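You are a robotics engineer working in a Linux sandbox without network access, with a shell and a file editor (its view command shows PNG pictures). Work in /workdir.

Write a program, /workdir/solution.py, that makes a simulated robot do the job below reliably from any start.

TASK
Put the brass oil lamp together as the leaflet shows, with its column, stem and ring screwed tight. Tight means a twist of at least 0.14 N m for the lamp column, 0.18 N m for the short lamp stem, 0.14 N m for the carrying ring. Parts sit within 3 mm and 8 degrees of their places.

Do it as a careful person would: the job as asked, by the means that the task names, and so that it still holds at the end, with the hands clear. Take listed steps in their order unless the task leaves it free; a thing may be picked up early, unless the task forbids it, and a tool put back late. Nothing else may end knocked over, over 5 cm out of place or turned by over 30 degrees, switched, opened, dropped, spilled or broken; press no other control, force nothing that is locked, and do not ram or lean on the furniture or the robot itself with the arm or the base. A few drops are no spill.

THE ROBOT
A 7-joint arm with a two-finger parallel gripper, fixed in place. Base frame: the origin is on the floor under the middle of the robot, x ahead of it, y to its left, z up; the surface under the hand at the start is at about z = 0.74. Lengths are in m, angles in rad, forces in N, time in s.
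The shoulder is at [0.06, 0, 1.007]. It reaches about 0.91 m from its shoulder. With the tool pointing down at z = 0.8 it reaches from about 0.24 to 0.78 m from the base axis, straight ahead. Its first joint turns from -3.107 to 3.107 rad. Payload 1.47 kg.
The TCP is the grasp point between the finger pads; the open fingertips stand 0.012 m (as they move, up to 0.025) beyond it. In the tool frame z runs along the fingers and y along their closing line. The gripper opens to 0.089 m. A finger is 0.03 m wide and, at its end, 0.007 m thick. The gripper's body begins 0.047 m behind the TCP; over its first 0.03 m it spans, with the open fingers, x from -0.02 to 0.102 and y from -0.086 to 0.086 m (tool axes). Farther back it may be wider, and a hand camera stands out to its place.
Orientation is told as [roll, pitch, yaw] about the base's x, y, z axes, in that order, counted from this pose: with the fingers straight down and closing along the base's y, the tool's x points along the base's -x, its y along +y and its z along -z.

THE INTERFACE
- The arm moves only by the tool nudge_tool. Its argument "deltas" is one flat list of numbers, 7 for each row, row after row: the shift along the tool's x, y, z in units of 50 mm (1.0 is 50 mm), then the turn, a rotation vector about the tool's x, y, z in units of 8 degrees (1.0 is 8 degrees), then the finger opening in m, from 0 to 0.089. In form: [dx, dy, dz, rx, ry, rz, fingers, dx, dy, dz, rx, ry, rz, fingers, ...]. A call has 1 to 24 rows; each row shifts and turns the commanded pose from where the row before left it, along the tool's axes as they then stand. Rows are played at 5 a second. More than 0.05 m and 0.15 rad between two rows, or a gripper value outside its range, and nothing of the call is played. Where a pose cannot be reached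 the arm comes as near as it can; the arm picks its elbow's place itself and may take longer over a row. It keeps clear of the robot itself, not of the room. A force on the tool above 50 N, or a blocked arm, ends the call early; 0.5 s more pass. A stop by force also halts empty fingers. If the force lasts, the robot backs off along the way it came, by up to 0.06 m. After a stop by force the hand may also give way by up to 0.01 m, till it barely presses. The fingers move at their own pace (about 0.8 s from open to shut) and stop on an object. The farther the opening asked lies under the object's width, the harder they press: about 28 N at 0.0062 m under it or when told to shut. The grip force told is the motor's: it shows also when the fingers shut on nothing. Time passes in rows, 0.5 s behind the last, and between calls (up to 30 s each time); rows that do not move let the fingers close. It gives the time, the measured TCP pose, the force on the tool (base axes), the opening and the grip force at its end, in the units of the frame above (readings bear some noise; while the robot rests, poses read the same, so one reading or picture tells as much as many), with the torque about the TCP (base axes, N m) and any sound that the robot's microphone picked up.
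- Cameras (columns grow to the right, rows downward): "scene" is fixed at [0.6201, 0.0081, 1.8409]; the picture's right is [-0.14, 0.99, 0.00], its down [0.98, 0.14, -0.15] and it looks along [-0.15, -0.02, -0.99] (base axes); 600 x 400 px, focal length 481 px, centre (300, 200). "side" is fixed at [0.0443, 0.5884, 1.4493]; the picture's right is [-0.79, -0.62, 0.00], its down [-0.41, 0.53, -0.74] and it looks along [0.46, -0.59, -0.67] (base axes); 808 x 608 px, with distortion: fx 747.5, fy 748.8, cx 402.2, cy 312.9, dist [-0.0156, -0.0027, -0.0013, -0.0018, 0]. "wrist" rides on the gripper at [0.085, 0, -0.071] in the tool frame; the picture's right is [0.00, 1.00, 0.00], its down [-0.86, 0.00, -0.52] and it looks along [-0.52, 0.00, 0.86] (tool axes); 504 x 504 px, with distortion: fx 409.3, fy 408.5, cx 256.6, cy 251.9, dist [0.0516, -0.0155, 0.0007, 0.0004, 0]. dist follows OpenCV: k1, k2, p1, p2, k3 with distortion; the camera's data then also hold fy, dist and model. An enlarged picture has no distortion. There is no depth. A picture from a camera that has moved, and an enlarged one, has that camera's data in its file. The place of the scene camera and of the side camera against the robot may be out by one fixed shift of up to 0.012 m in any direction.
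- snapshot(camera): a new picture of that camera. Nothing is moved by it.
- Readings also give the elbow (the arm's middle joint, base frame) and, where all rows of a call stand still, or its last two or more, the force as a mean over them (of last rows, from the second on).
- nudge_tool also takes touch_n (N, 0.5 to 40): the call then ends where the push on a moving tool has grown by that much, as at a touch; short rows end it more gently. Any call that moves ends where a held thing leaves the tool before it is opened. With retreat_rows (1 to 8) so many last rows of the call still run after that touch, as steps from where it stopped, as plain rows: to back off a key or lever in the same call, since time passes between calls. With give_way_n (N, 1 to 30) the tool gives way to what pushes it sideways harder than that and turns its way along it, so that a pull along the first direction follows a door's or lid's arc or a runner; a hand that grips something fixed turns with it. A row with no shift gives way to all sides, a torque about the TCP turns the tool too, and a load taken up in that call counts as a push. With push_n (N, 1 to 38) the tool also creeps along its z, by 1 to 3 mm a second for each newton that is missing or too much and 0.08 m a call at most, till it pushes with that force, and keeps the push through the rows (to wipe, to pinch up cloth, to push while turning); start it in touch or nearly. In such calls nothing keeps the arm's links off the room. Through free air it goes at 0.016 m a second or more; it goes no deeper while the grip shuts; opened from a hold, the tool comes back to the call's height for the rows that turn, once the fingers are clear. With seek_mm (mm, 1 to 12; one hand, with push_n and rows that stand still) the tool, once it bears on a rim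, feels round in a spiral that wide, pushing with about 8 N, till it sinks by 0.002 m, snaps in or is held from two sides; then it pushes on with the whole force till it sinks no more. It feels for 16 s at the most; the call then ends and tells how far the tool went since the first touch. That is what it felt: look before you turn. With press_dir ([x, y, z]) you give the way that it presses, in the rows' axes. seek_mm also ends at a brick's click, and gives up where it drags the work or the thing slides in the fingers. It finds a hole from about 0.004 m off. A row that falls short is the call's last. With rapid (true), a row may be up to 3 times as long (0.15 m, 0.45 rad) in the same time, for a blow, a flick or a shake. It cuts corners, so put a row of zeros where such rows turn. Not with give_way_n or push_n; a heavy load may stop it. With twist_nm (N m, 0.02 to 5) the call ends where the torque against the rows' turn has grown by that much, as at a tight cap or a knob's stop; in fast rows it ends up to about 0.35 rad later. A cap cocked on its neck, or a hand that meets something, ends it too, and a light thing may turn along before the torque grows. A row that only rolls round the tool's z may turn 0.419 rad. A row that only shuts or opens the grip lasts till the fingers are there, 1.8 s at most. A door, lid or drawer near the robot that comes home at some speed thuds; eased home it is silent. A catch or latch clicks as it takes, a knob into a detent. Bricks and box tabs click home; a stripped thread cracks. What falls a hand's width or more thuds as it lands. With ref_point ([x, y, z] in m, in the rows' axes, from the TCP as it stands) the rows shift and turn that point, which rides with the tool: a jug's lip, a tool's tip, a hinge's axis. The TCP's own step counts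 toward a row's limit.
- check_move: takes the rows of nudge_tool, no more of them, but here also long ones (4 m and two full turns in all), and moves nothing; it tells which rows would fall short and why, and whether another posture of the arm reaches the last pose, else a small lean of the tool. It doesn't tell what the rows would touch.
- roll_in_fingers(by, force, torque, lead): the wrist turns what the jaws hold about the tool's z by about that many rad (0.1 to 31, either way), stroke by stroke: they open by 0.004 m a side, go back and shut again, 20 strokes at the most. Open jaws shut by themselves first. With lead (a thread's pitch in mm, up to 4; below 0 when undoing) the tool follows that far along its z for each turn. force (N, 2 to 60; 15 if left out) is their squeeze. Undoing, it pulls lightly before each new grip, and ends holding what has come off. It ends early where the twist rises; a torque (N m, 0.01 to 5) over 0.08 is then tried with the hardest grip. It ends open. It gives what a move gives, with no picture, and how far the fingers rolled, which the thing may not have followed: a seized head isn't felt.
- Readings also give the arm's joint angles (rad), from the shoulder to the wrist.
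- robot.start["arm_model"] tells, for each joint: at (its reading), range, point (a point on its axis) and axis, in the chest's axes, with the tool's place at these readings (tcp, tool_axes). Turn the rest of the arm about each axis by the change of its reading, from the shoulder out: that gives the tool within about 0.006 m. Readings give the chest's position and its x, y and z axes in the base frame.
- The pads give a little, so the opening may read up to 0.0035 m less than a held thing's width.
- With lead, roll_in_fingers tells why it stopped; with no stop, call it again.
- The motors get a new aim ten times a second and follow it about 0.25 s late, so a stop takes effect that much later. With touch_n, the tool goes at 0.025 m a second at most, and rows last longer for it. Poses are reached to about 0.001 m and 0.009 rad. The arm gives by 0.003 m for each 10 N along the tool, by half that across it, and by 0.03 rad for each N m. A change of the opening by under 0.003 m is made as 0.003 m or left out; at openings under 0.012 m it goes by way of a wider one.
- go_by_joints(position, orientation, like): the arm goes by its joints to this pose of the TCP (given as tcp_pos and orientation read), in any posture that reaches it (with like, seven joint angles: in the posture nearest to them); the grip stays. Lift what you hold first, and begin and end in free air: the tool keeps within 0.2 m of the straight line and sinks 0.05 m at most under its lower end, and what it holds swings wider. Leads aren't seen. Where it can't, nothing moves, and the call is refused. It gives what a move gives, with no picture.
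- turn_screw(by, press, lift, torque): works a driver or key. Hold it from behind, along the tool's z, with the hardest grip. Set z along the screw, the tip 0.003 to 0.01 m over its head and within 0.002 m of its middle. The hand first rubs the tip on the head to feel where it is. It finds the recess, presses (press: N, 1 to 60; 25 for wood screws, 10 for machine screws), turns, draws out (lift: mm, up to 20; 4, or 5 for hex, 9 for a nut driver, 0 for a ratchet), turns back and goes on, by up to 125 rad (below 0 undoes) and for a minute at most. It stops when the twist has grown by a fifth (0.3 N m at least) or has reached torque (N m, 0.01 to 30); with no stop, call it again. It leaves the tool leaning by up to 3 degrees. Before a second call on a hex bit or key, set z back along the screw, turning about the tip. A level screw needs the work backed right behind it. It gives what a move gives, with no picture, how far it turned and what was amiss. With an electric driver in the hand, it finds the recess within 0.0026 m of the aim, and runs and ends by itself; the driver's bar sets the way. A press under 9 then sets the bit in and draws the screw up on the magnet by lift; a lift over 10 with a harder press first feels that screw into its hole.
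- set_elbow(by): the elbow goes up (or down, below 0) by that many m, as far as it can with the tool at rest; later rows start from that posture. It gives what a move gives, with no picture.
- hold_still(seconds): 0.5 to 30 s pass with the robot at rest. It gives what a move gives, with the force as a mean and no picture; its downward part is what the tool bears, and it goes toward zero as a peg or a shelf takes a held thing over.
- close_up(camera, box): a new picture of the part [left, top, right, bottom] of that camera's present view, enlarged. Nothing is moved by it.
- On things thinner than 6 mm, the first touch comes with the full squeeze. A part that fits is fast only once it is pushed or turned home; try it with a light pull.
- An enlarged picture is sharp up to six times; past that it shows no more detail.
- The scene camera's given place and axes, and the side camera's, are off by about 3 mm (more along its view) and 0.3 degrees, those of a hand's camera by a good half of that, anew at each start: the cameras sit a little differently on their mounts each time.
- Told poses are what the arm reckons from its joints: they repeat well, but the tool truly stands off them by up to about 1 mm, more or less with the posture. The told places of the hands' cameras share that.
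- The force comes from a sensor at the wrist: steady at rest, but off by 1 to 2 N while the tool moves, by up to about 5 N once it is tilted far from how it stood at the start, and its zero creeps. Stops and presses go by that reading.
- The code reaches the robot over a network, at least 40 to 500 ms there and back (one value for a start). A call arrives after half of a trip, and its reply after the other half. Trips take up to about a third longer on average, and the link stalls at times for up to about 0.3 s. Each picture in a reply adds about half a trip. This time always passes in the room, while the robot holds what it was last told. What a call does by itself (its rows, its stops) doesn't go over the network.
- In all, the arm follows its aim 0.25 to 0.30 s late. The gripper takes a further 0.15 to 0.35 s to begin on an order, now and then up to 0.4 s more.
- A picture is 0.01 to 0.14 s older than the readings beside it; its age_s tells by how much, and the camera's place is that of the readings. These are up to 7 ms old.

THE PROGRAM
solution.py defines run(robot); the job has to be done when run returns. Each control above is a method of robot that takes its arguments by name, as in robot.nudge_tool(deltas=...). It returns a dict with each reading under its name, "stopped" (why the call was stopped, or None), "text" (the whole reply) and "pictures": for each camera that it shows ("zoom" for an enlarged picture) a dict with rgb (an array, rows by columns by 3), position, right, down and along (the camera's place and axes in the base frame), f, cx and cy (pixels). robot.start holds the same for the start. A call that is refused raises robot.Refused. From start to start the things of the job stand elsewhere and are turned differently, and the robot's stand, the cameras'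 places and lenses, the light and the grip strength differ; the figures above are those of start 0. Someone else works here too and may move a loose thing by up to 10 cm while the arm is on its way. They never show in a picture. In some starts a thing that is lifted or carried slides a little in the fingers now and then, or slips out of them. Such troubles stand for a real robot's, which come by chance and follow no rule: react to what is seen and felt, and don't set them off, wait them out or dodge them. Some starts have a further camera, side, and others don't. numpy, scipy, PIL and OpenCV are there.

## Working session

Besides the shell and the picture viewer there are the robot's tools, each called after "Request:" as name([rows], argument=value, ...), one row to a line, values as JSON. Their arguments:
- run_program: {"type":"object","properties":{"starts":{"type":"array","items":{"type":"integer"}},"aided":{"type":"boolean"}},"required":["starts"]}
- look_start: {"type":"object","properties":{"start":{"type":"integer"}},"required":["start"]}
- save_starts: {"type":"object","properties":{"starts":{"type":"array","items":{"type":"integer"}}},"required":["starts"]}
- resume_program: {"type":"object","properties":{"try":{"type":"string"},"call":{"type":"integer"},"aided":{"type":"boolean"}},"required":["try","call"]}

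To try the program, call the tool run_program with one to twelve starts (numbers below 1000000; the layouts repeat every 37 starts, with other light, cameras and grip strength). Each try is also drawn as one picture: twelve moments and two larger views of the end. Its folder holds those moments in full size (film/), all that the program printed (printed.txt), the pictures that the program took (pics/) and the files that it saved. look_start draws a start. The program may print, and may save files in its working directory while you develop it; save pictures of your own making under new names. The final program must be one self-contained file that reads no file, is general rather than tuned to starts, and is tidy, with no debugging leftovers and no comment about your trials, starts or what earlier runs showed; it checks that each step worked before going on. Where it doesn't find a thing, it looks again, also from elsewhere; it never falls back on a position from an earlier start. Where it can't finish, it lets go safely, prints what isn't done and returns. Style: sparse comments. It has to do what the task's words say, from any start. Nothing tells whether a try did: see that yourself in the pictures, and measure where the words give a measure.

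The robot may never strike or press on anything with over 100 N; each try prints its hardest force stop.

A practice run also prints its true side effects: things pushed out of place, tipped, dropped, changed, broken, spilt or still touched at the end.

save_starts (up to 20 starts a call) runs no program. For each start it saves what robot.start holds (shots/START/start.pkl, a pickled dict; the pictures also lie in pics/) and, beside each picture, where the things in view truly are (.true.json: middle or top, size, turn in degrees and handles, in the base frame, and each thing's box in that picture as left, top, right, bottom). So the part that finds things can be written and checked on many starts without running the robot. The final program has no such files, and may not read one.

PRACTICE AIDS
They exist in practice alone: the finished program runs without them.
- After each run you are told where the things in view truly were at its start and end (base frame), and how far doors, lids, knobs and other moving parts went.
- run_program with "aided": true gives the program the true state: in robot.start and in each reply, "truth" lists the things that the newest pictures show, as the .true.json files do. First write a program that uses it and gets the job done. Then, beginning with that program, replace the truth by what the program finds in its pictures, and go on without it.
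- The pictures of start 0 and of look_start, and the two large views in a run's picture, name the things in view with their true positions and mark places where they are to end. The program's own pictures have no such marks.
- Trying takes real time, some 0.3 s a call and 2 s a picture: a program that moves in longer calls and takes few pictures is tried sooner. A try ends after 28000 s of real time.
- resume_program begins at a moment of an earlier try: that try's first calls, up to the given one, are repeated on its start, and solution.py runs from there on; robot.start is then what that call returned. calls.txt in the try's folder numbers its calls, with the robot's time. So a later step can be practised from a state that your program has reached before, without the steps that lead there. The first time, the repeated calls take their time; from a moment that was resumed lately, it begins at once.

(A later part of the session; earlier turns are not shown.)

View /workdir/view/scenes0.png

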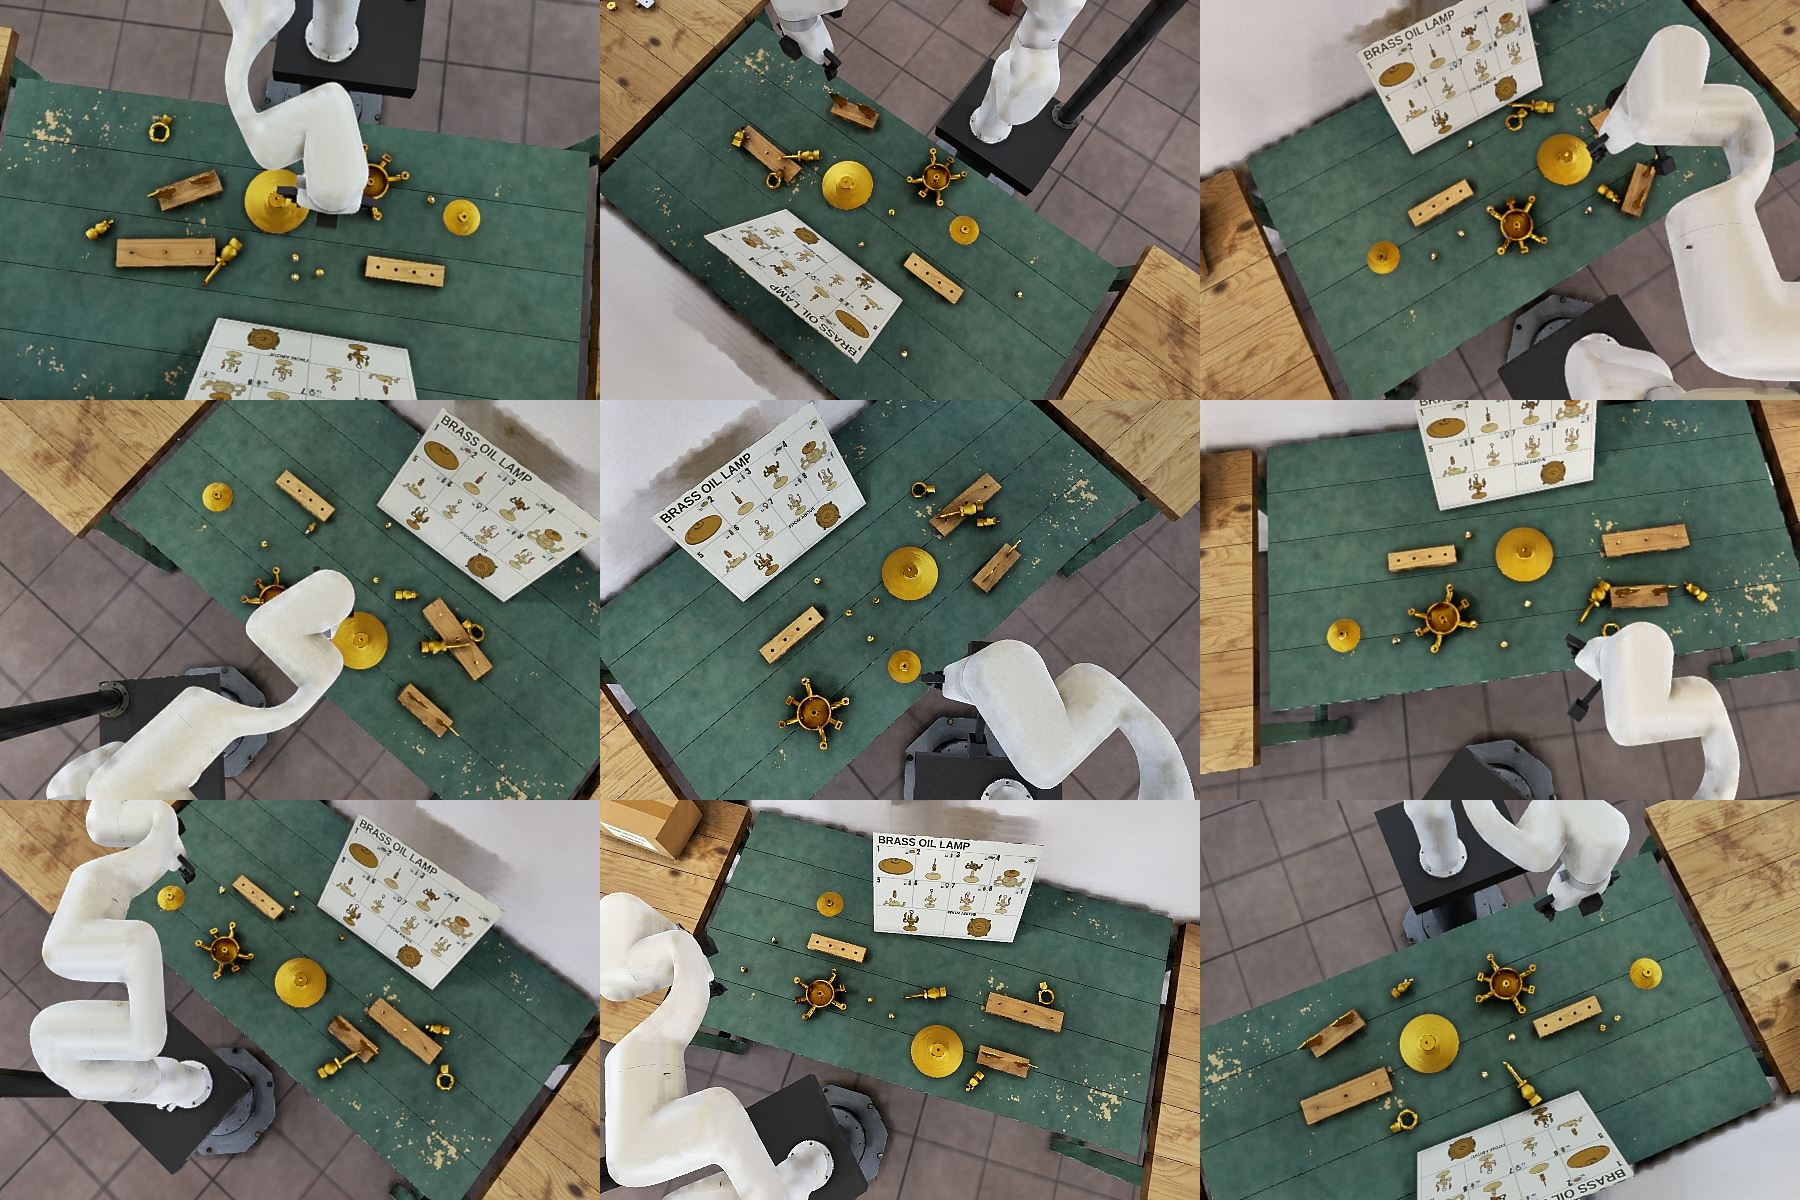

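View /workdir/view/scenes9.png

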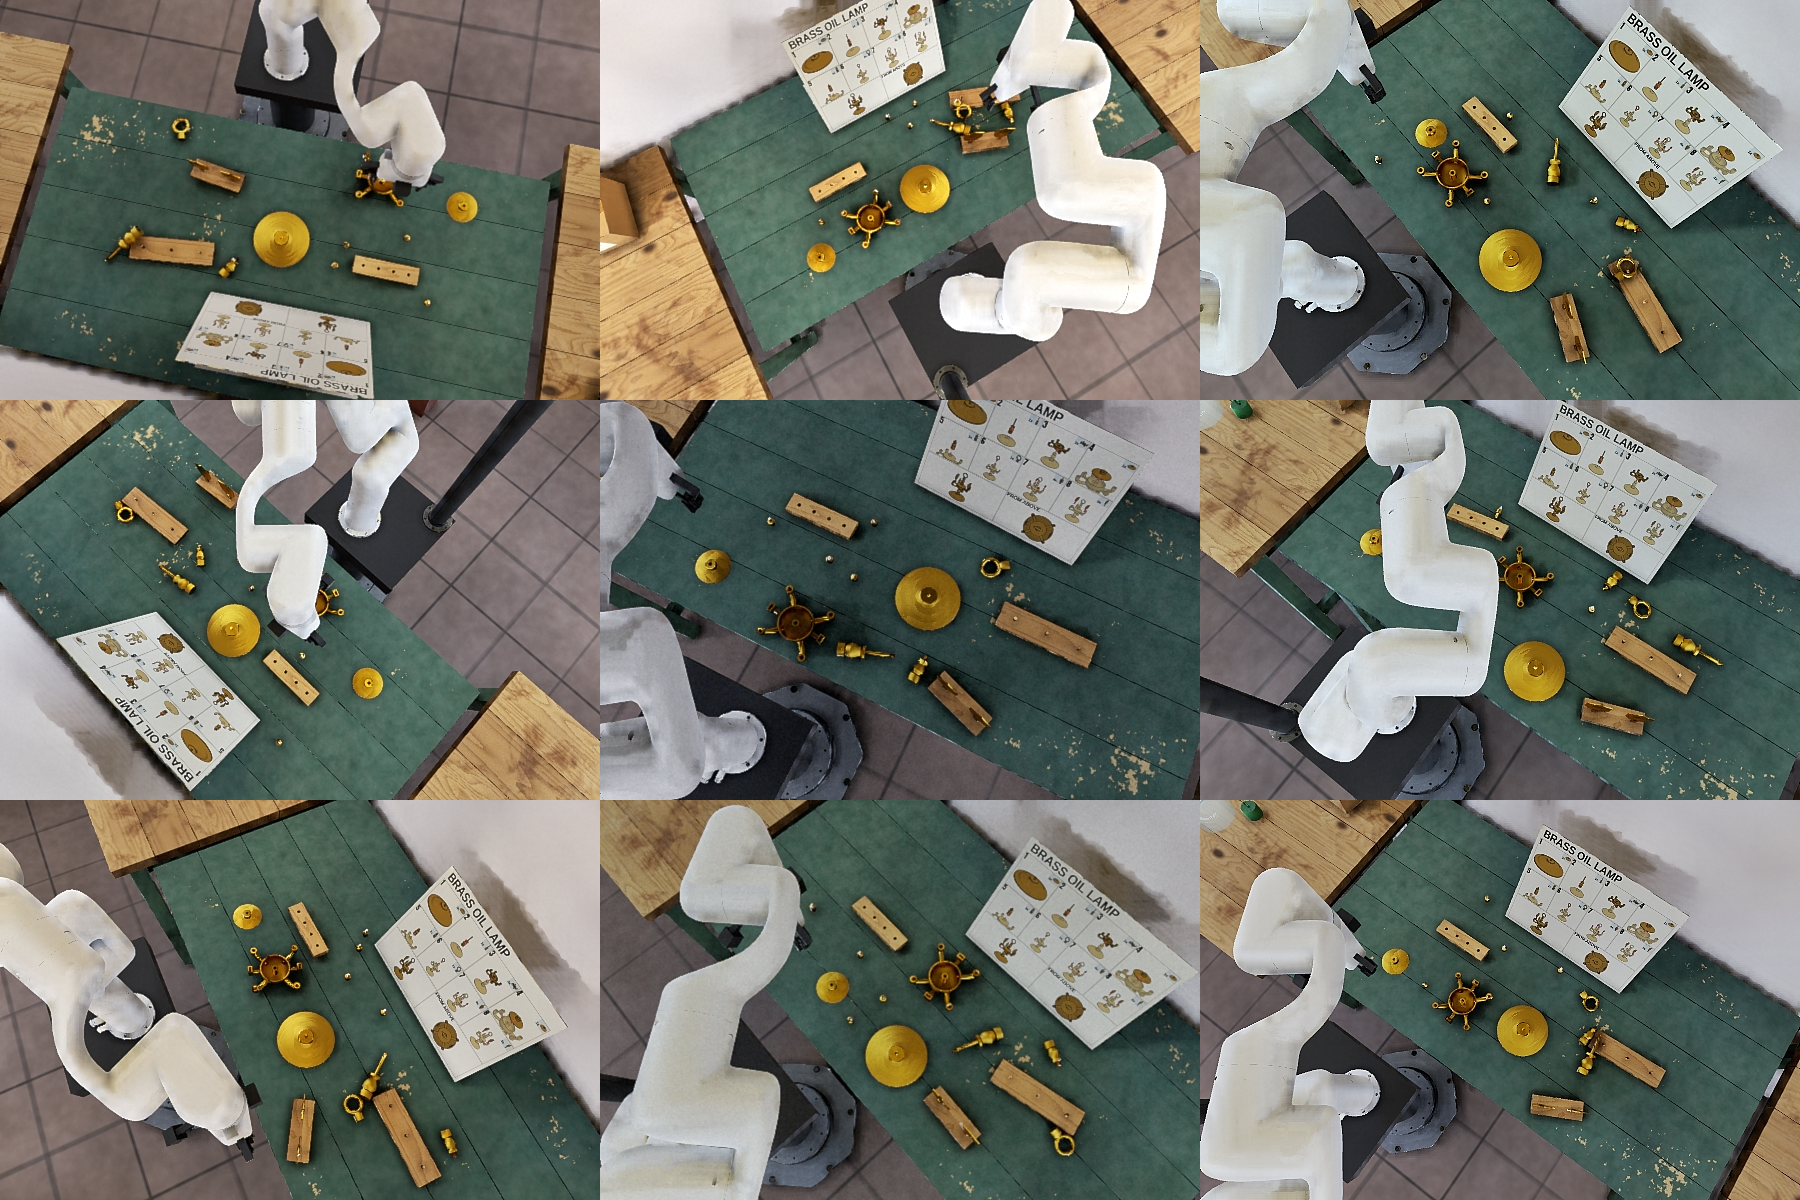

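```bash
cd /workdir; cat > dev/summ.py <<'E'
import json,pickle,glob,sys,numpy as np,cv2
def truth(s):
    T=[]
    for c in ('scene','side','wrist'):
        try: t=json.load(open(f'/workdir/shots/{s}/pics/000_{c}.true.json'))['things']
        except FileNotFoundError: continue
        for x in t:
            if not any(y['name']==x['name'] and y['centre']==x['centre'] for y in T): T.append(x)
    return T
if __name__=='__main__':
  for s in range(20):
    T=truth(s)
    f=lambda x:f"({x['centre'][0]:.2f},{x['centre'][1]:.2f},{x['centre'][2]:.3f}) r{np.hypot(*x['centre'][:2]):.2f} y{x['yaw']:.0f} t{x['tilt']}"
    print('---',s)
    print('  ',' | '.join(x['name'].split()[-1]+' '+f(x) for x in T if x['name'] in('lamp column','short lamp stem','carrying ring')))
    print('  ',' | '.join(x['name'].split()[-1]+f" ({x['centre'][0]:.2f},{x['centre'][1]:.2f}) r{np.hypot(*x['centre'][:2]):.2f} y{x['yaw']:.0f}" for x in T if x['name'] in('lamp foot','four-beaked oil font','font lid','shade block','peg board','leaflet')))
    print('   wicks',' | '.join(f"r{np.hypot(*x['centre'][:2]):.2f} t{x['tilt']}" for x in T if x['name'] in('wick holder',)), {tuple(x['size']) for x in T if x['name']=='lamp column'}, {x['foot_top_z'][0] for x in T if x['name']=='lamp foot'})
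E
python3 dev/summ.py
```

```text
--- 0
   column (0.63,-0.18,0.755) r0.65 y49 t93 | stem (0.59,-0.45,0.754) r0.74 y-133 t88 | ring (0.34,-0.36,0.748) r0.50 y68 t99
   foot (0.47,-0.07) r0.48 y-82 | font (0.40,0.13) r0.42 y153 | lid (0.45,0.35) r0.57 y-162 | leaflet (0.85,0.04) r0.85 y-91 | block (0.48,-0.27) r0.55 y-62 | board (0.62,-0.30) r0.69 y-82
   wicks r0.50 t0 | r0.64 t0 | r0.62 t0 | r0.60 t0 {(0.035, 0.035, 0.126)} {0.74}
--- 1
   column (0.50,-0.39,0.757) r0.63 y-137 t91 | stem (0.55,-0.57,0.765) r0.79 y96 t86 | ring (0.59,-0.40,0.755) r0.71 y76 t113
   foot (0.47,-0.23) r0.53 y-145 | font (0.31,-0.03) r0.31 y178 | lid (0.38,0.12) r0.40 y-19 | block (0.29,-0.35) r0.45 y-76 | board (0.54,-0.47) r0.72 y-92
   wicks r0.59 t0 | r0.47 t0 | r0.55 t0 | r0.76 t0 {(0.035, 0.035, 0.126)} {0.74}
--- 2
   column (0.71,-0.22,0.755) r0.74 y132 t93 | stem (0.38,-0.26,0.754) r0.46 y58 t88 | ring (0.69,-0.17,0.748) r0.71 y-165 t99
   foot (0.53,-0.22) r0.57 y170 | font (0.43,-0.01) r0.44 y-17 | lid (0.54,0.32) r0.63 y-71 | block (0.35,-0.33) r0.48 y-54 | board (0.56,-0.45) r0.72 y-90
   wicks r0.52 t0 | r0.69 t0 | r0.51 t0 | r0.42 t0 {(0.035, 0.035, 0.126)} {0.74}
--- 3
   column (0.76,0.24,0.757) r0.79 y-91 t91 | stem (0.67,0.38,0.754) r0.77 y90 t88 | ring (0.84,0.28,0.750) r0.88 y42 t92
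   foot (0.54,0.27) r0.61 y141 | font (0.33,0.39) r0.51 y-51 | lid (0.19,0.69) r0.72 y148 | block (0.69,0.09) r0.69 y-46 | board (0.79,0.26) r0.83 y-59
   wicks r0.73 t0 | r0.63 t0 | r0.73 t90 | r0.86 t0 {(0.035, 0.035, 0.126)} {0.74}
--- 4
   column (0.79,0.14,0.767) r0.80 y29 t93 | stem (0.77,0.05,0.754) r0.77 y12 t88 | ring (0.86,0.23,0.748) r0.89 y-177 t99
   foot (0.61,0.26) r0.67 y-32 | font (0.25,0.46) r0.53 y-112 | lid (0.37,0.26) r0.45 y68
   wicks r0.55 t0 | r0.63 t0 | r0.76 t0 | r0.64 t0 {(0.035, 0.035, 0.126)} {0.74}
--- 5
   column (0.63,0.16,0.756) r0.65 y-95 t93 | stem (0.81,-0.02,0.754) r0.81 y-175 t88 | ring (0.59,0.09,0.748) r0.60 y91 t99
   foot (0.64,0.38) r0.74 y-94 | font (0.37,0.44) r0.57 y-20 | lid (0.20,0.61) r0.64 y130 | block (0.71,0.08) r0.72 y-50
   wicks r0.78 t0 | r0.50 t0 | r0.56 t0 | r0.61 t0 {(0.035, 0.035, 0.126)} {0.74}
--- 6
   column (0.37,-0.27,0.761) r0.46 y179 t84 | stem (0.62,-0.42,0.754) r0.75 y-145 t88 | ring (0.53,-0.51,0.748) r0.74 y-46 t99
   foot (0.48,-0.04) r0.48 y-90 | font (0.40,0.18) r0.44 y-109 | lid (0.42,0.43) r0.60 y48
   wicks r0.63 t0 | r0.69 t0 | r0.66 t0 | r0.64 t0 {(0.035, 0.035, 0.126)} {0.74}
--- 7
   column (0.55,0.26,0.756) r0.61 y-119 t93 | stem (0.55,-0.02,0.753) r0.55 y-64 t88 | ring (0.87,0.09,0.748) r0.87 y-15 t99
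   foot (0.51,0.10) r0.52 y56 | font (0.29,0.40) r0.50 y-13 | lid (0.44,0.65) r0.79 y-110
   wicks r0.51 t0 | r0.52 t0 | r0.59 t0 | r0.66 t0 {(0.035, 0.035, 0.126)} {0.74}
--- 8
   column (0.69,-0.04,0.756) r0.70 y107 t93 | stem (0.36,-0.23,0.753) r0.43 y-156 t88 | ring (0.67,-0.34,0.748) r0.75 y-169 t99
   foot (0.52,-0.22) r0.56 y67 | font (0.46,0.02) r0.46 y53 | lid (0.57,0.37) r0.67 y76
   wicks r0.65 t0 | r0.68 t0 | r0.59 t0 | r0.69 t0 {(0.035, 0.035, 0.126)} {0.74}
--- 9
   column (0.67,-0.31,0.760) r0.74 y-114 t105 | stem (0.66,-0.02,0.753) r0.66 y-115 t88 | ring (0.32,-0.24,0.748) r0.40 y-72 t99
   foot (0.56,0.10) r0.57 y174 | font (0.35,0.33) r0.48 y89 | lid (0.38,0.55) r0.67 y-55
   wicks r0.61 t0 | r0.65 t0 | r0.65 t0 | r0.82 t0 {(0.035, 0.035, 0.126)} {0.74}
--- 10
   column (0.53,-0.20,0.755) r0.57 y123 t93 | stem (0.48,-0.39,0.754) r0.61 y93 t88 | ring (0.56,-0.27,0.755) r0.62 y-78 t112
   foot (0.40,-0.04) r0.40 y4 | font (0.39,0.15) r0.42 y96 | lid (0.37,0.33) r0.49 y171 | block (0.43,-0.27) r0.51 y-111 | board (0.56,-0.35) r0.67 y-111 | leaflet (0.80,-0.08) r0.80 y-88
   wicks r0.65 t0 | r0.53 t0 | r0.66 t0 | r0.60 t0 {(0.035, 0.035, 0.126)} {0.74}
--- 11
   column (0.65,-0.11,0.756) r0.66 y-41 t93 | stem (0.67,-0.34,0.754) r0.75 y28 t88 | ring (0.58,-0.41,0.760) r0.71 y92 t99
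   foot (0.40,-0.22) r0.46 y26 | font (0.43,0.03) r0.43 y-90 | lid (0.46,0.16) r0.49 y-85
   wicks r0.36 t0 | r0.65 t0 | r0.46 t0 | r0.69 t0 {(0.035, 0.035, 0.126)} {0.74}
--- 12
   column (0.57,-0.25,0.756) r0.62 y-168 t93 | stem (0.47,-0.25,0.754) r0.54 y-29 t88 | ring (0.54,-0.52,0.748) r0.75 y168 t99
   foot (0.56,-0.03) r0.56 y93 | font (0.35,0.09) r0.36 y158 | lid (0.41,0.34) r0.53 y103 | leaflet (0.77,-0.01) r0.77 y-90
   wicks r0.44 t0 | r0.73 t0 | r0.45 t0 | r0.51 t0 {(0.035, 0.035, 0.126)} {0.74}
--- 13
   column (0.35,-0.16,0.756) r0.38 y-135 t93 | stem (0.37,-0.28,0.753) r0.46 y-103 t88 | ring (0.66,-0.34,0.748) r0.74 y-149 t99
   foot (0.52,-0.23) r0.57 y-4 | font (0.34,0.00) r0.34 y84 | lid (0.37,0.25) r0.45 y-1
   wicks r0.49 t0 | r0.50 t0 | r0.55 t0 | r0.63 t0 {(0.035, 0.035, 0.126)} {0.74}
--- 14
   column (0.59,-0.54,0.756) r0.80 y-11 t93 | stem (0.63,-0.27,0.754) r0.69 y72 t88 | ring (0.62,-0.36,0.748) r0.72 y-11 t99
   foot (0.33,-0.23) r0.40 y-93 | font (0.51,-0.07) r0.51 y-101 | lid (0.38,0.32) r0.50 y118
   wicks r0.43 t0 | r0.66 t90 | r0.33 t0 | r0.60 t0 {(0.035, 0.035, 0.126)} {0.74}
--- 15
   column (0.56,-0.41,0.756) r0.70 y124 t93 | stem (0.64,-0.63,0.754) r0.90 y-4 t88 | ring (0.48,-0.46,0.748) r0.66 y176 t99
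   foot (0.45,-0.25) r0.52 y17 | font (0.46,-0.05) r0.46 y-21 | lid (0.45,0.15) r0.48 y-62 | block (0.34,-0.45) r0.56 y-122 | board (0.56,-0.57) r0.80 y-90
   wicks r0.64 t0 | r0.73 t0 | r0.70 t0 | r0.72 t0 {(0.035, 0.035, 0.126)} {0.74}
--- 16
   column (0.56,-0.26,0.756) r0.61 y104 t93 | stem (0.67,-0.40,0.754) r0.78 y-17 t88 | ring (0.54,-0.55,0.748) r0.77 y-5 t99
   foot (0.39,-0.15) r0.42 y-171 | font (0.61,-0.09) r0.62 y9 | lid (0.39,0.08) r0.40 y113
   wicks r0.50 t0 | r0.56 t0 | r0.37 t0 | r0.46 t0 {(0.035, 0.035, 0.126)} {0.74}
--- 17
   column (0.53,-0.47,0.757) r0.71 y-81 t91 | stem (0.57,-0.44,0.754) r0.72 y-101 t88 | ring (0.65,-0.39,0.748) r0.76 y-14 t99
   foot (0.47,-0.28) r0.55 y-121 | font (0.44,-0.09) r0.44 y-179 | lid (0.42,0.16) r0.45 y-95
   wicks r0.41 t0 | r0.74 t0 | r0.65 t0 | r0.73 t0 {(0.035, 0.035, 0.126)} {0.74}
--- 18
   column (0.85,0.08,0.769) r0.86 y-42 t76 | stem (0.79,-0.06,0.754) r0.79 y26 t88 | ring (0.63,-0.10,0.748) r0.64 y-124 t99
   foot (0.53,0.16) r0.56 y-11 | font (0.29,0.36) r0.46 y140 | lid (0.19,0.54) r0.57 y104
   wicks r0.59 t0 | r0.57 t0 | r0.75 t0 | r0.72 t0 {(0.035, 0.035, 0.126)} {0.74}
--- 19
   column (0.61,-0.06,0.756) r0.61 y153 t93 | stem (0.44,-0.39,0.754) r0.59 y20 t88 | ring (0.46,-0.28,0.748) r0.54 y80 t99
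   foot (0.46,-0.01) r0.46 y72 | font (0.41,0.19) r0.45 y-90 | lid (0.60,0.43) r0.73 y122
   wicks r0.51 t0 | r0.62 t0 | r0.63 t0 | r0.56 t0 {(0.035, 0.035, 0.126)} {0.74}
```

Request:
look_start(start=1)

```text
time_s: 0.0
tcp_pos: [0.3368, -0.3786, 1.046]
orientation: [0.0, 0.0, 0.0]
ft_force: [0.0, 0.0, 0.0]
wrist_torque: [0.0, 0.0, 0.0]
grip_width: 0.0888
grip_force: 0.1
joint angles: [-0.937, -0.037, -0.002, 1.854, 0.0, 1.325, 2.203]
elbow: [0.0851, -0.034, 1.3021]
chest position: [-0.0002, -0.0001, 1.007]
chest axes: [[1.0, -0.0004, 0.0], [0.0004, 1.0, 0.0], [0.0, 0.0, 1.0]]
pictures: runs/003_start1/pics/000_scene.png, runs/003_start1/pics/000_wrist.png, runs/003_start1/pics/000_side.png
```

View /workdir/runs/003_start1/pics/000_side.png

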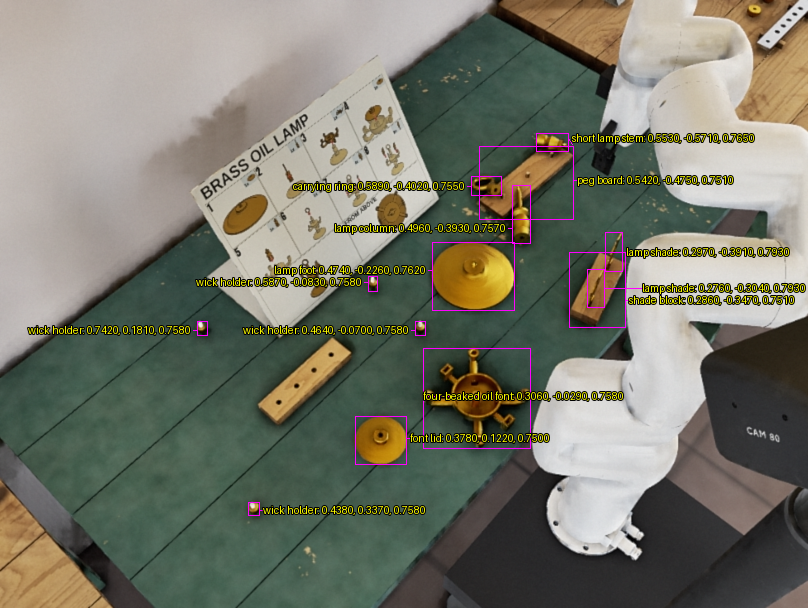

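```bash
cd /workdir; python3 - <<'E'
import pickle,numpy as np,cv2
ims=[]
for s in range(20):
    d=pickle.load(open(f'/workdir/shots/{s}/start.pkl','rb'))
    ims.append(cv2.resize(d['pictures']['side']['rgb'],(600,450))[:,:,::-1])
    p=d['pictures']
    print(s,p['scene']['position'],p['side']['position'],d['joint angles'])
for k in (1,10):
    g=ims[k:k+9]
    cv2.imwrite(f'/workdir/view/sides{k}.png',np.vstack([np.hstack(g[i*3:i*3+3]) for i in range(3)]))
E
```

```text
0 [0.6201 0.0081 1.8409] [0.0443 0.5884 1.4493] [1.6, -0.641, -1.262, 2.077, -0.625, 1.34, -2.569]
1 [0.6344 0.0971 1.814 ] [-0.0164  0.4996  1.9533] [-0.937, -0.037, -0.002, 1.854, 0.0, 1.325, 2.203]
2 [0.2726 0.142  1.736 ] [ 0.2747 -0.6708  1.4172] [-0.74, -0.201, 0.194, 2.018, 0.04, 1.325, 2.58]
3 [0.3881 0.2462 1.827 ] [ 0.5932 -0.3352  1.4622] [0.672, 0.04, 0.047, 1.899, -0.002, 1.203, -2.421]
4 [0.2981 0.2643 1.7707] [ 0.4985 -0.4567  1.4067] [1.026, -0.653, -0.368, 2.285, -0.222, 1.478, -2.391]
5 [0.2858 0.1941 1.8409] [-0.2805  0.3307  1.459 ] [1.639, -0.728, -1.108, 2.145, -0.646, 1.414, -2.365]
6 [ 0.2402 -0.2528  1.8799] [-0.1568  0.5602  1.4996] [0.653, 0.024, 0.038, 1.813, -0.002, 1.304, -2.45]
7 [0.3664 0.0644 1.8377] [ 0.7299 -0.5628  1.8704] [1.424, -0.017, 0.002, 1.813, 0.0, 1.344, -1.714]
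8 [ 0.6453 -0.0836  1.8454] [ 0.1337 -0.4414  1.6724] [1.11, -0.375, -0.541, 2.22, -0.201, 1.253, -2.48]
9 [0.7342 0.1842 2.2091] [ 0.1032 -0.558   1.5366] [0.716, 0.033, 0.031, 1.826, 0.0, 1.283, -2.393]
10 [0.2127 0.1401 1.779 ] [0.094  0.6982 1.3531] [-0.576, 0.028, -0.033, 1.92, 0.002, 1.194, 2.531]
11 [ 0.2759 -0.3082  1.731 ] [-0.3038 -0.8897  2.1077] [0.995, -0.452, -0.387, 2.128, -0.168, 1.438, -2.475]
12 [0.5401 0.2157 1.8162] [ 0.2054 -0.7898  1.5187] [1.644, -0.668, -1.129, 2.199, -0.618, 1.321, -2.354]
13 [ 0.2412 -0.2992  1.8078] [-0.2122 -0.8734  1.7012] [1.115, -0.271, -0.492, 1.969, -0.129, 1.412, -2.485]
14 [ 0.0656 -0.3136  1.8262] [-0.2638 -0.9959  1.6734] [1.646, -0.585, -1.028, 2.087, -0.499, 1.405, -2.349]
15 [ 0.3156 -0.5056  1.7875] [0.06   0.4881 1.8904] [-1.11, -0.164, -0.023, 2.108, -0.003, 1.196, 2.011]
16 [ 0.2853 -0.291   1.8103] [ 0.3722 -0.9068  1.427 ] [1.285, -0.663, -0.668, 2.222, -0.393, 1.477, -2.375]
17 [ 0.308  -0.3038  1.787 ] [ 0.1025 -0.8412  1.3772] [0.967, -0.698, -0.442, 2.339, -0.283, 1.457, -2.487]
18 [0.2904 0.1729 1.8448] [ 0.6675 -0.3259  1.6498] [-1.618, -0.89, 0.806, 2.155, 0.595, 1.672, 2.171]
19 [ 0.218  -0.2118  1.8332] [-0.2146 -0.9021  2.2091] [0.862, 0.049, 0.017, 1.702, 0.0, 1.391, -2.262]
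```

View /workdir/view/sides1.png

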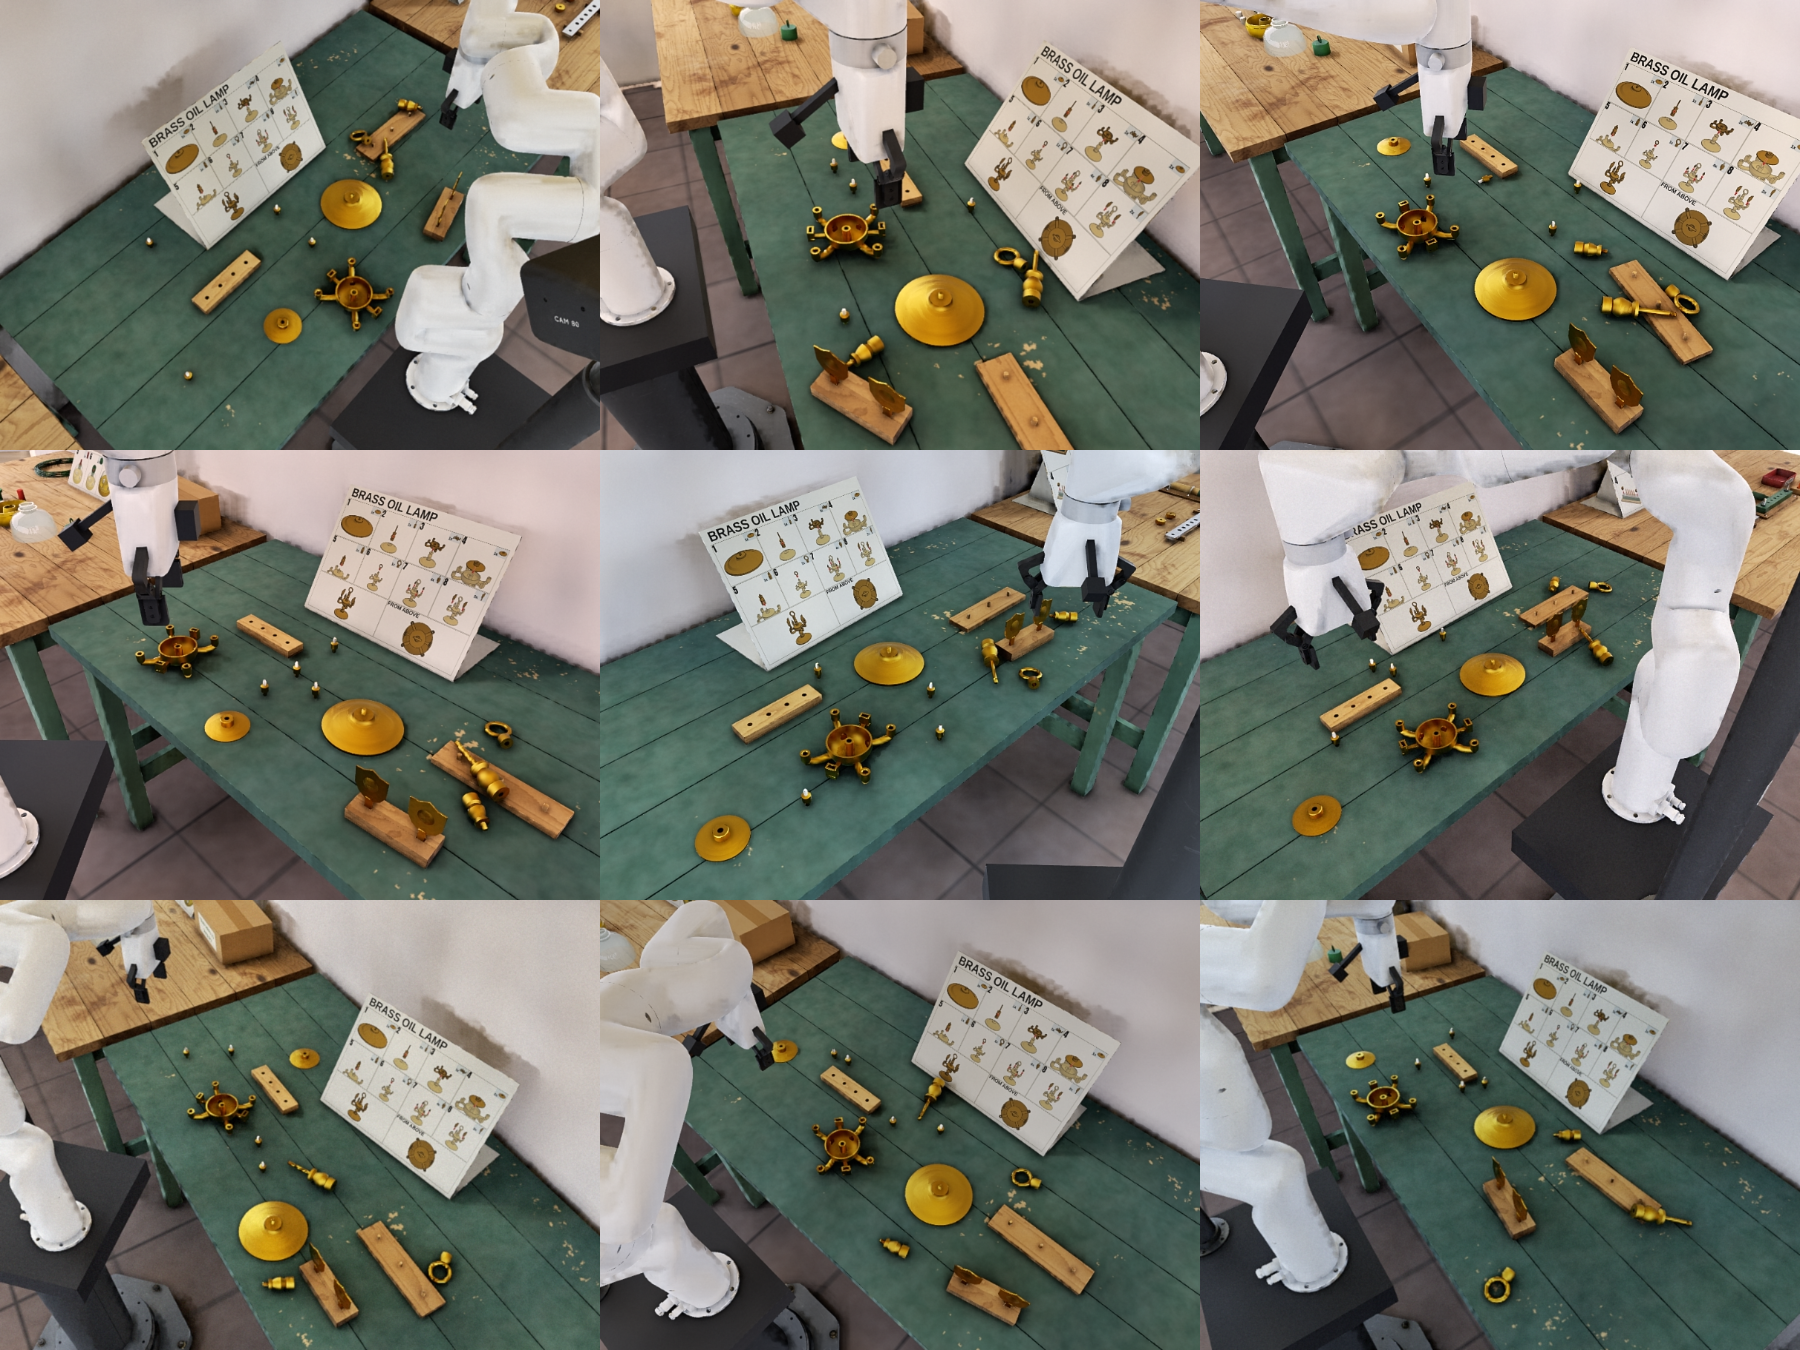

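```bash
cd /workdir; python3 - <<'E'
import pickle,numpy as np
from scipy.spatial.transform import Rotation as Ro
np.set_printoptions(precision=4,suppress=True)
for s in range(20):
    d=pickle.load(open(f'/workdir/shots/{s}/start.pkl','rb'))
    R=Ro.from_euler('xyz',d['orientation']).as_matrix()@np.diag([-1,1,-1.])
    w=d['pictures']['wrist']
    print(s,R.T@(w['position']-np.array(d['tcp_pos'])),R.T@w['along'],R.T@w['right'],w['f'],w['fy'],w['cx'],w['cy'],w['dist'])
E
cat > solution.py <<'E'
import numpy as np, pickle, time, os, sys
from scipy.spatial.transform import Rotation as Ro
np.set_printoptions(precision=4,suppress=True)
R0=np.diag([-1,1,-1.])
def rot(r): return Ro.from_euler('xyz',r['orientation']).as_matrix()@R0
def run(robot):
    print(os.getcwd(), os.path.exists('/workdir/dev/summ.py'))
    t=time.time()
    r=robot.nudge_tool(deltas=[0,0,-0.5,0,0,0,0.089])
    print(time.time()-t, r['text'], list(r), list(r['pictures']))
    t=time.time()
    r=robot.nudge_tool(deltas=[0,0,0,0,0,0,0.089]*3)
    print(time.time()-t, r['text'], list(r['pictures']))
    t=time.time()
    r=robot.check_move(deltas=[-10,0,0,0,0,0,0.089])
    print(time.time()-t, r)
    r=robot.check_move(deltas=[0,0,0,0,0,-30,0.089])
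    print(time.time()-t, r)
    r=robot.check_move(deltas=[0,0,1,0,0,0,0.089])
    print(time.time()-t, r)
    t=time.time()
    r=robot.go_by_joints(position=[0.45,0,1.0],orientation=[0,0,0],like=[0,0,0,1.8,0,1.3,-3.0])
    print(time.time()-t, r['text'], list(r['pictures']))
    r=robot.go_by_joints(position=[0.45,0,1.0],orientation=[0,0,3.14],like=[0,0,0,1.8,0,1.3,0])
    print(time.time()-t, r['text'], list(r['pictures']))
    t=time.time()
    r=robot.snapshot(camera='wrist')
    print(time.time()-t, r['text'], list(r['pictures']),list(r))
    t=time.time()
    r=robot.close_up(camera='wrist',box=[0,0,504,504])
    print(time.time()-t, r['text'], {k:v for k,v in r['pictures']['zoom'].items() if k!='rgb'},r['pictures']['zoom']['rgb'].shape,list(r))
    t=time.time()
    r=robot.close_up(camera='wrist',box=[100,100,300,200])
    print(time.time()-t, r['text'], {k:v for k,v in r['pictures']['zoom'].items() if k!='rgb'},r['pictures']['zoom']['rgb'].shape)
    r=robot.close_up(camera='scene',box=[100,100,300,300])
    print(time.time()-t, r['text'], {k:v for k,v in r['pictures']['zoom'].items() if k!='rgb'},r['pictures']['zoom']['rgb'].shape)
    t=time.time()
    r=robot.hold_still(seconds=0.5)
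    print(time.time()-t, r['text'], list(r['pictures']))
    try:
        r=robot.go_by_joints(position=[0.95,0,0.8],orientation=[0,0,3.14])
    except robot.Refused as e: print('refused',e)
    try:
        r=robot.nudge_tool(deltas=[0,0,0,0,0,0,0.089],pictures=False)
    except robot.Refused as e: print('refused',e)
E
```

```text
0 [ 0.0863 -0.0007 -0.0719] [-0.5162 -0.0002  0.8564] [0.0017 1.     0.0012] 409.3 408.5 256.6 251.9 [ 0.0516 -0.0155  0.0007  0.0004  0.    ]
1 [ 0.0843 -0.0008 -0.0718] [-0.5166  0.0015  0.8562] [ 0.      1.     -0.0018] 409.3 408.5 256.6 251.9 [ 0.0516 -0.0155  0.0007  0.0004  0.    ]
2 [ 0.085   0.0011 -0.0719] [-0.5185  0.0013  0.8551] [ 0.      1.     -0.0014] 409.3 408.5 256.6 251.9 [ 0.0516 -0.0155  0.0007  0.0004  0.    ]
3 [ 0.0864  0.0003 -0.0718] [-0.5164 -0.0001  0.8563] [0.0001 1.     0.0002] 409.3 408.5 256.6 251.9 [ 0.0516 -0.0155  0.0007  0.0004  0.    ]
4 [ 0.0853 -0.0008 -0.0715] [-0.5165  0.0002  0.8563] [ 0.0004  1.     -0.    ] 409.3 408.5 256.6 251.9 [ 0.0516 -0.0155  0.0007  0.0004  0.    ]
5 [ 0.0864  0.     -0.0716] [-0.5159  0.0003  0.8567] [0.0019 1.     0.0007] 409.3 408.5 256.6 251.9 [ 0.0516 -0.0155  0.0007  0.0004  0.    ]
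6 [ 0.0854  0.0005 -0.0714] [-0.5172 -0.0005  0.8559] [-0.0017  1.     -0.0004] 409.3 408.5 256.6 251.9 [ 0.0516 -0.0155  0.0007  0.0004  0.    ]
7 [ 0.0838 -0.0005 -0.0715] [-0.5173  0.0003  0.8558] [ 0.0004  1.     -0.0001] 409.3 408.5 256.6 251.9 [ 0.0516 -0.0155  0.0007  0.0004  0.    ]
8 [ 0.0844  0.0005 -0.0717] [-0.5182 -0.0002  0.8553] [-0.0006  1.     -0.0001] 409.3 408.5 256.6 251.9 [ 0.0516 -0.0155  0.0007  0.0004  0.    ]
9 [ 0.0844 -0.0008 -0.0711] [-0.5178 -0.0009  0.8556] [-0.0011  1.      0.0005] 409.3 408.5 256.6 251.9 [ 0.0516 -0.0155  0.0007  0.0004  0.    ]
10 [ 0.085   0.0007 -0.0714] [-0.5174  0.0005  0.8557] [-0.0002  1.     -0.0008] 409.3 408.5 256.6 251.9 [ 0.0516 -0.0155  0.0007  0.0004  0.    ]
11 [ 0.085  -0.001  -0.0716] [-0.5186  0.0008  0.855 ] [ 0.0005  1.     -0.0007] 409.3 408.5 256.6 251.9 [ 0.0516 -0.0155  0.0007  0.0004  0.    ]
12 [ 0.0854 -0.0013 -0.0719] [-0.5168  0.0025  0.8561] [ 0.0009  1.     -0.0023] 409.3 408.5 256.6 251.9 [ 0.0516 -0.0155  0.0007  0.0004  0.    ]
13 [ 0.0844  0.0005 -0.0717] [-0.5169 -0.0005  0.856 ] [-0.0012  1.     -0.0003] 409.3 408.5 256.6 251.9 [ 0.0516 -0.0155  0.0007  0.0004  0.    ]
14 [ 0.0863  0.0005 -0.0718] [-0.5171  0.0002  0.856 ] [0.0006 1.     0.    ] 409.3 408.5 256.6 251.9 [ 0.0516 -0.0155  0.0007  0.0004  0.    ]
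15 [ 0.0843  0.0006 -0.0717] [-0.5176  0.0001  0.8557] [0.0006 1.     0.0002] 409.3 408.5 256.6 251.9 [ 0.0516 -0.0155  0.0007  0.0004  0.    ]
16 [ 0.084  -0.0005 -0.0714] [-0.5179  0.0008  0.8555] [-0.0007  1.     -0.0014] 409.3 408.5 256.6 251.9 [ 0.0516 -0.0155  0.0007  0.0004  0.    ]
17 [ 0.0849 -0.0009 -0.0715] [-0.5182  0.0019  0.8552] [ 0.0015  1.     -0.0013] 409.3 408.5 256.6 251.9 [ 0.0516 -0.0155  0.0007  0.0004  0.    ]
18 [ 0.086   0.0011 -0.0718] [-0.5185 -0.0012  0.8551] [0.0005 1.     0.0017] 409.3 408.5 256.6 251.9 [ 0.0516 -0.0155  0.0007  0.0004  0.    ]
19 [ 0.0857 -0.0008 -0.0717] [-0.516   0.0003  0.8566] [ 0.0001  1.     -0.0003] 409.3 408.5 256.6 251.9 [ 0.0516 -0.0155  0.0007  0.0004  0.    ]
```

Request:
run_program(starts=[0])

```text
start 0: the program ran to its end; ended at 11 s after 14 calls; force stops 0; side effects: none; picture: runs/004_start0/film.png
truly, at the start (base frame, m): lamp foot middle [0.471, -0.073, 0.762], turned -82.0 degrees; four-beaked oil font middle [0.404, 0.13, 0.758], turned 153.0 degrees; wick holder middle [0.425, 0.27, 0.758], turned -57.0 degrees; wick holder middle [0.636, -0.009, 0.758], turned 161.0 degrees; wick holder middle [0.62, 0.044, 0.758], turned 42.0 degrees; wick holder middle [0.595, -0.015, 0.758], turned -99.0 degrees; font lid middle [0.452, 0.348, 0.75], turned -162.0 degrees; lamp shade middle [0.455, -0.234, 0.793], turned -62.0 degrees; lamp shade middle [0.497, -0.313, 0.793], turned -62.0 degrees; lamp column middle [0.629, -0.176, 0.755], turned 49.0 degrees; short lamp stem middle [0.588, -0.454, 0.754], turned -133.0 degrees; carrying ring middle [0.342, -0.364, 0.748], turned 68.0 degrees; wick block middle [0.59, 0.23, 0.749], turned -90.0 degrees; leaflet middle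 [0.849, 0.042, 0.873], turned -91.0 degrees; shade block middle [0.476, -0.273, 0.751], turned -62.0 degrees; peg board middle [0.621, -0.302, 0.751], turned -82.0 degrees
truly, at the end (base frame, m): lamp foot middle [0.471, -0.073, 0.762], turned -82.0 degrees; four-beaked oil font middle [0.404, 0.13, 0.758], turned 153.0 degrees; wick holder middle [0.425, 0.27, 0.758], turned -57.0 degrees; wick holder middle [0.636, -0.009, 0.758], turned 161.0 degrees; wick holder middle [0.62, 0.044, 0.758], turned 42.0 degrees; wick holder middle [0.595, -0.015, 0.758], turned -99.0 degrees; font lid middle [0.452, 0.348, 0.75], turned -162.0 degrees; lamp shade middle [0.455, -0.234, 0.793], turned -62.0 degrees; lamp shade middle [0.497, -0.313, 0.793], turned -62.0 degrees; lamp column middle [0.629, -0.176, 0.755], turned 49.0 degrees; short lamp stem middle [0.588, -0.454, 0.754], turned -133.0 degrees; carrying ring middle [0.342, -0.364, 0.748], turned 68.0 degrees; wick block middle [0.59, 0.23, 0.749], turned -90.0 degrees; shade block middle [0.476, -0.273, 0.751], turned -62.0 degrees; peg board middle [0.621, -0.302, 0.751], turned -82.0 degrees; leaflet middle [0.849, 0.042, 0.873], turned -91.0 degrees
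.5343115329742432 {'stopped': None, 'text': 'every row is in reach', 'every row is in reach': '', 'pictures': {}}
1.2358603477478027 time_s: 4.3
tcp_pos: [0.4499, 0.0, 0.9995]
orientation: [0.0, -0.001, -0.002]
ft_force: [0.2, 0.1, -0.1]
wrist_torque: [0.0, 0.04, 0.0]
grip_width: 0.0887
grip_force: 0.1
joint angles: [0.428, -0.312, -0.382, 2.243, -0.124, 1.192, -3.032]
elbow: [0.028, -0.0361, 1.3011]
chest position: [0.0001, -0.0001, 1.0069]
chest axes: [[1.0, 0.0, 0.0], [0.0, 1.0, 0.0], [0.0, 0.0, 1.0]] []
3.342055559158325 time_s: 8.5
tcp_pos: [0.4496, -0.0001, 1.0001]
orientation: [0.004, 0.003, -3.14]
ft_force: [0.0, -0.2, 0.1]
wrist_torque: [0.04, 0.01, -0.01]
grip_width: 0.0887
grip_force: 0.2
joint angles: [0.016, -0.291, -0.012, 2.244, -0.007, 1.185, 0.003]
elbow: [0.026, -0.001, 1.303]
chest position: [0.0001, -0.0001, 1.0069]
chest axes: [[1.0, 0.0, 0.0], [0.0, 1.0, 0.0], [0.0, 0.0, 1.0]] []
0.6520330905914307 taken ['wrist'] ['stopped', 'text', 'taken', 'pictures']
0.4116063117980957 1.01 times; it has an f, cx and cy of its own {'position': array([ 0.5334, -0.0006,  1.0723]), 'right': array([ 0.0031, -1.    ,  0.0027]), 'down': array([-0.8575, -0.0012,  0.5145]), 'along': array([-0.5145, -0.0039, -0.8575]), 'f': 415.4, 'cx': 256.0, 'cy': 252.1, 'age_s': 0.104} (504, 504, 3) ['stopped', 'text', '1.01 times; it has an f, cx and cy of its own', 'pictures']
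0.41076087951660156 2.54 times; it has an f, cx and cy of its own {'position': array([ 0.5334, -0.0006,  1.0723]), 'right': array([ 0.0033, -1.    ,  0.0027]), 'down': array([-0.8575, -0.0014,  0.5145]), 'along': array([-0.5145, -0.004 , -0.8575]), 'f': 1037.7, 'cx': 393.9, 'cy': 509.1, 'age_s': 0.104} (504, 504, 3)
0.7363009452819824 2.00 times; it has an f, cx and cy of its own {'position': array([0.6201, 0.0081, 1.8409]), 'right': array([-0.1367,  0.9906,  0.    ]), 'down': array([ 0.9798,  0.1352, -0.1473]), 'along': array([-0.1459, -0.0201, -0.9891]), 'f': 961.7, 'cx': 500.0, 'cy': 200.0, 'age_s': 0.107} (400, 600, 3)
0.5797238349914551 time_s: 9.9
tcp_pos: [0.4496, -0.0001, 1.0002]
orientation: [0.002, 0.003, -3.138]
ft_force: [0.0, -0.2, -0.2]
mean force: [-0.01, -0.09, 0.0]
wrist_torque: [0.04, 0.0, -0.01]
grip_width: 0.0887
grip_force: 0.1
joint angles: [0.016, -0.291, -0.012, 2.244, -0.007, 1.185, 0.003]
elbow: [0.026, -0.001, 1.303]
chest position: [0.0001, -0.0001, 1.0069]
chest axes: [[1.0, 0.0, 0.0], [0.0, 1.0, 0.0], [0.0, 0.0, 1.0]] []
refused it found no way there; nothing moved
```

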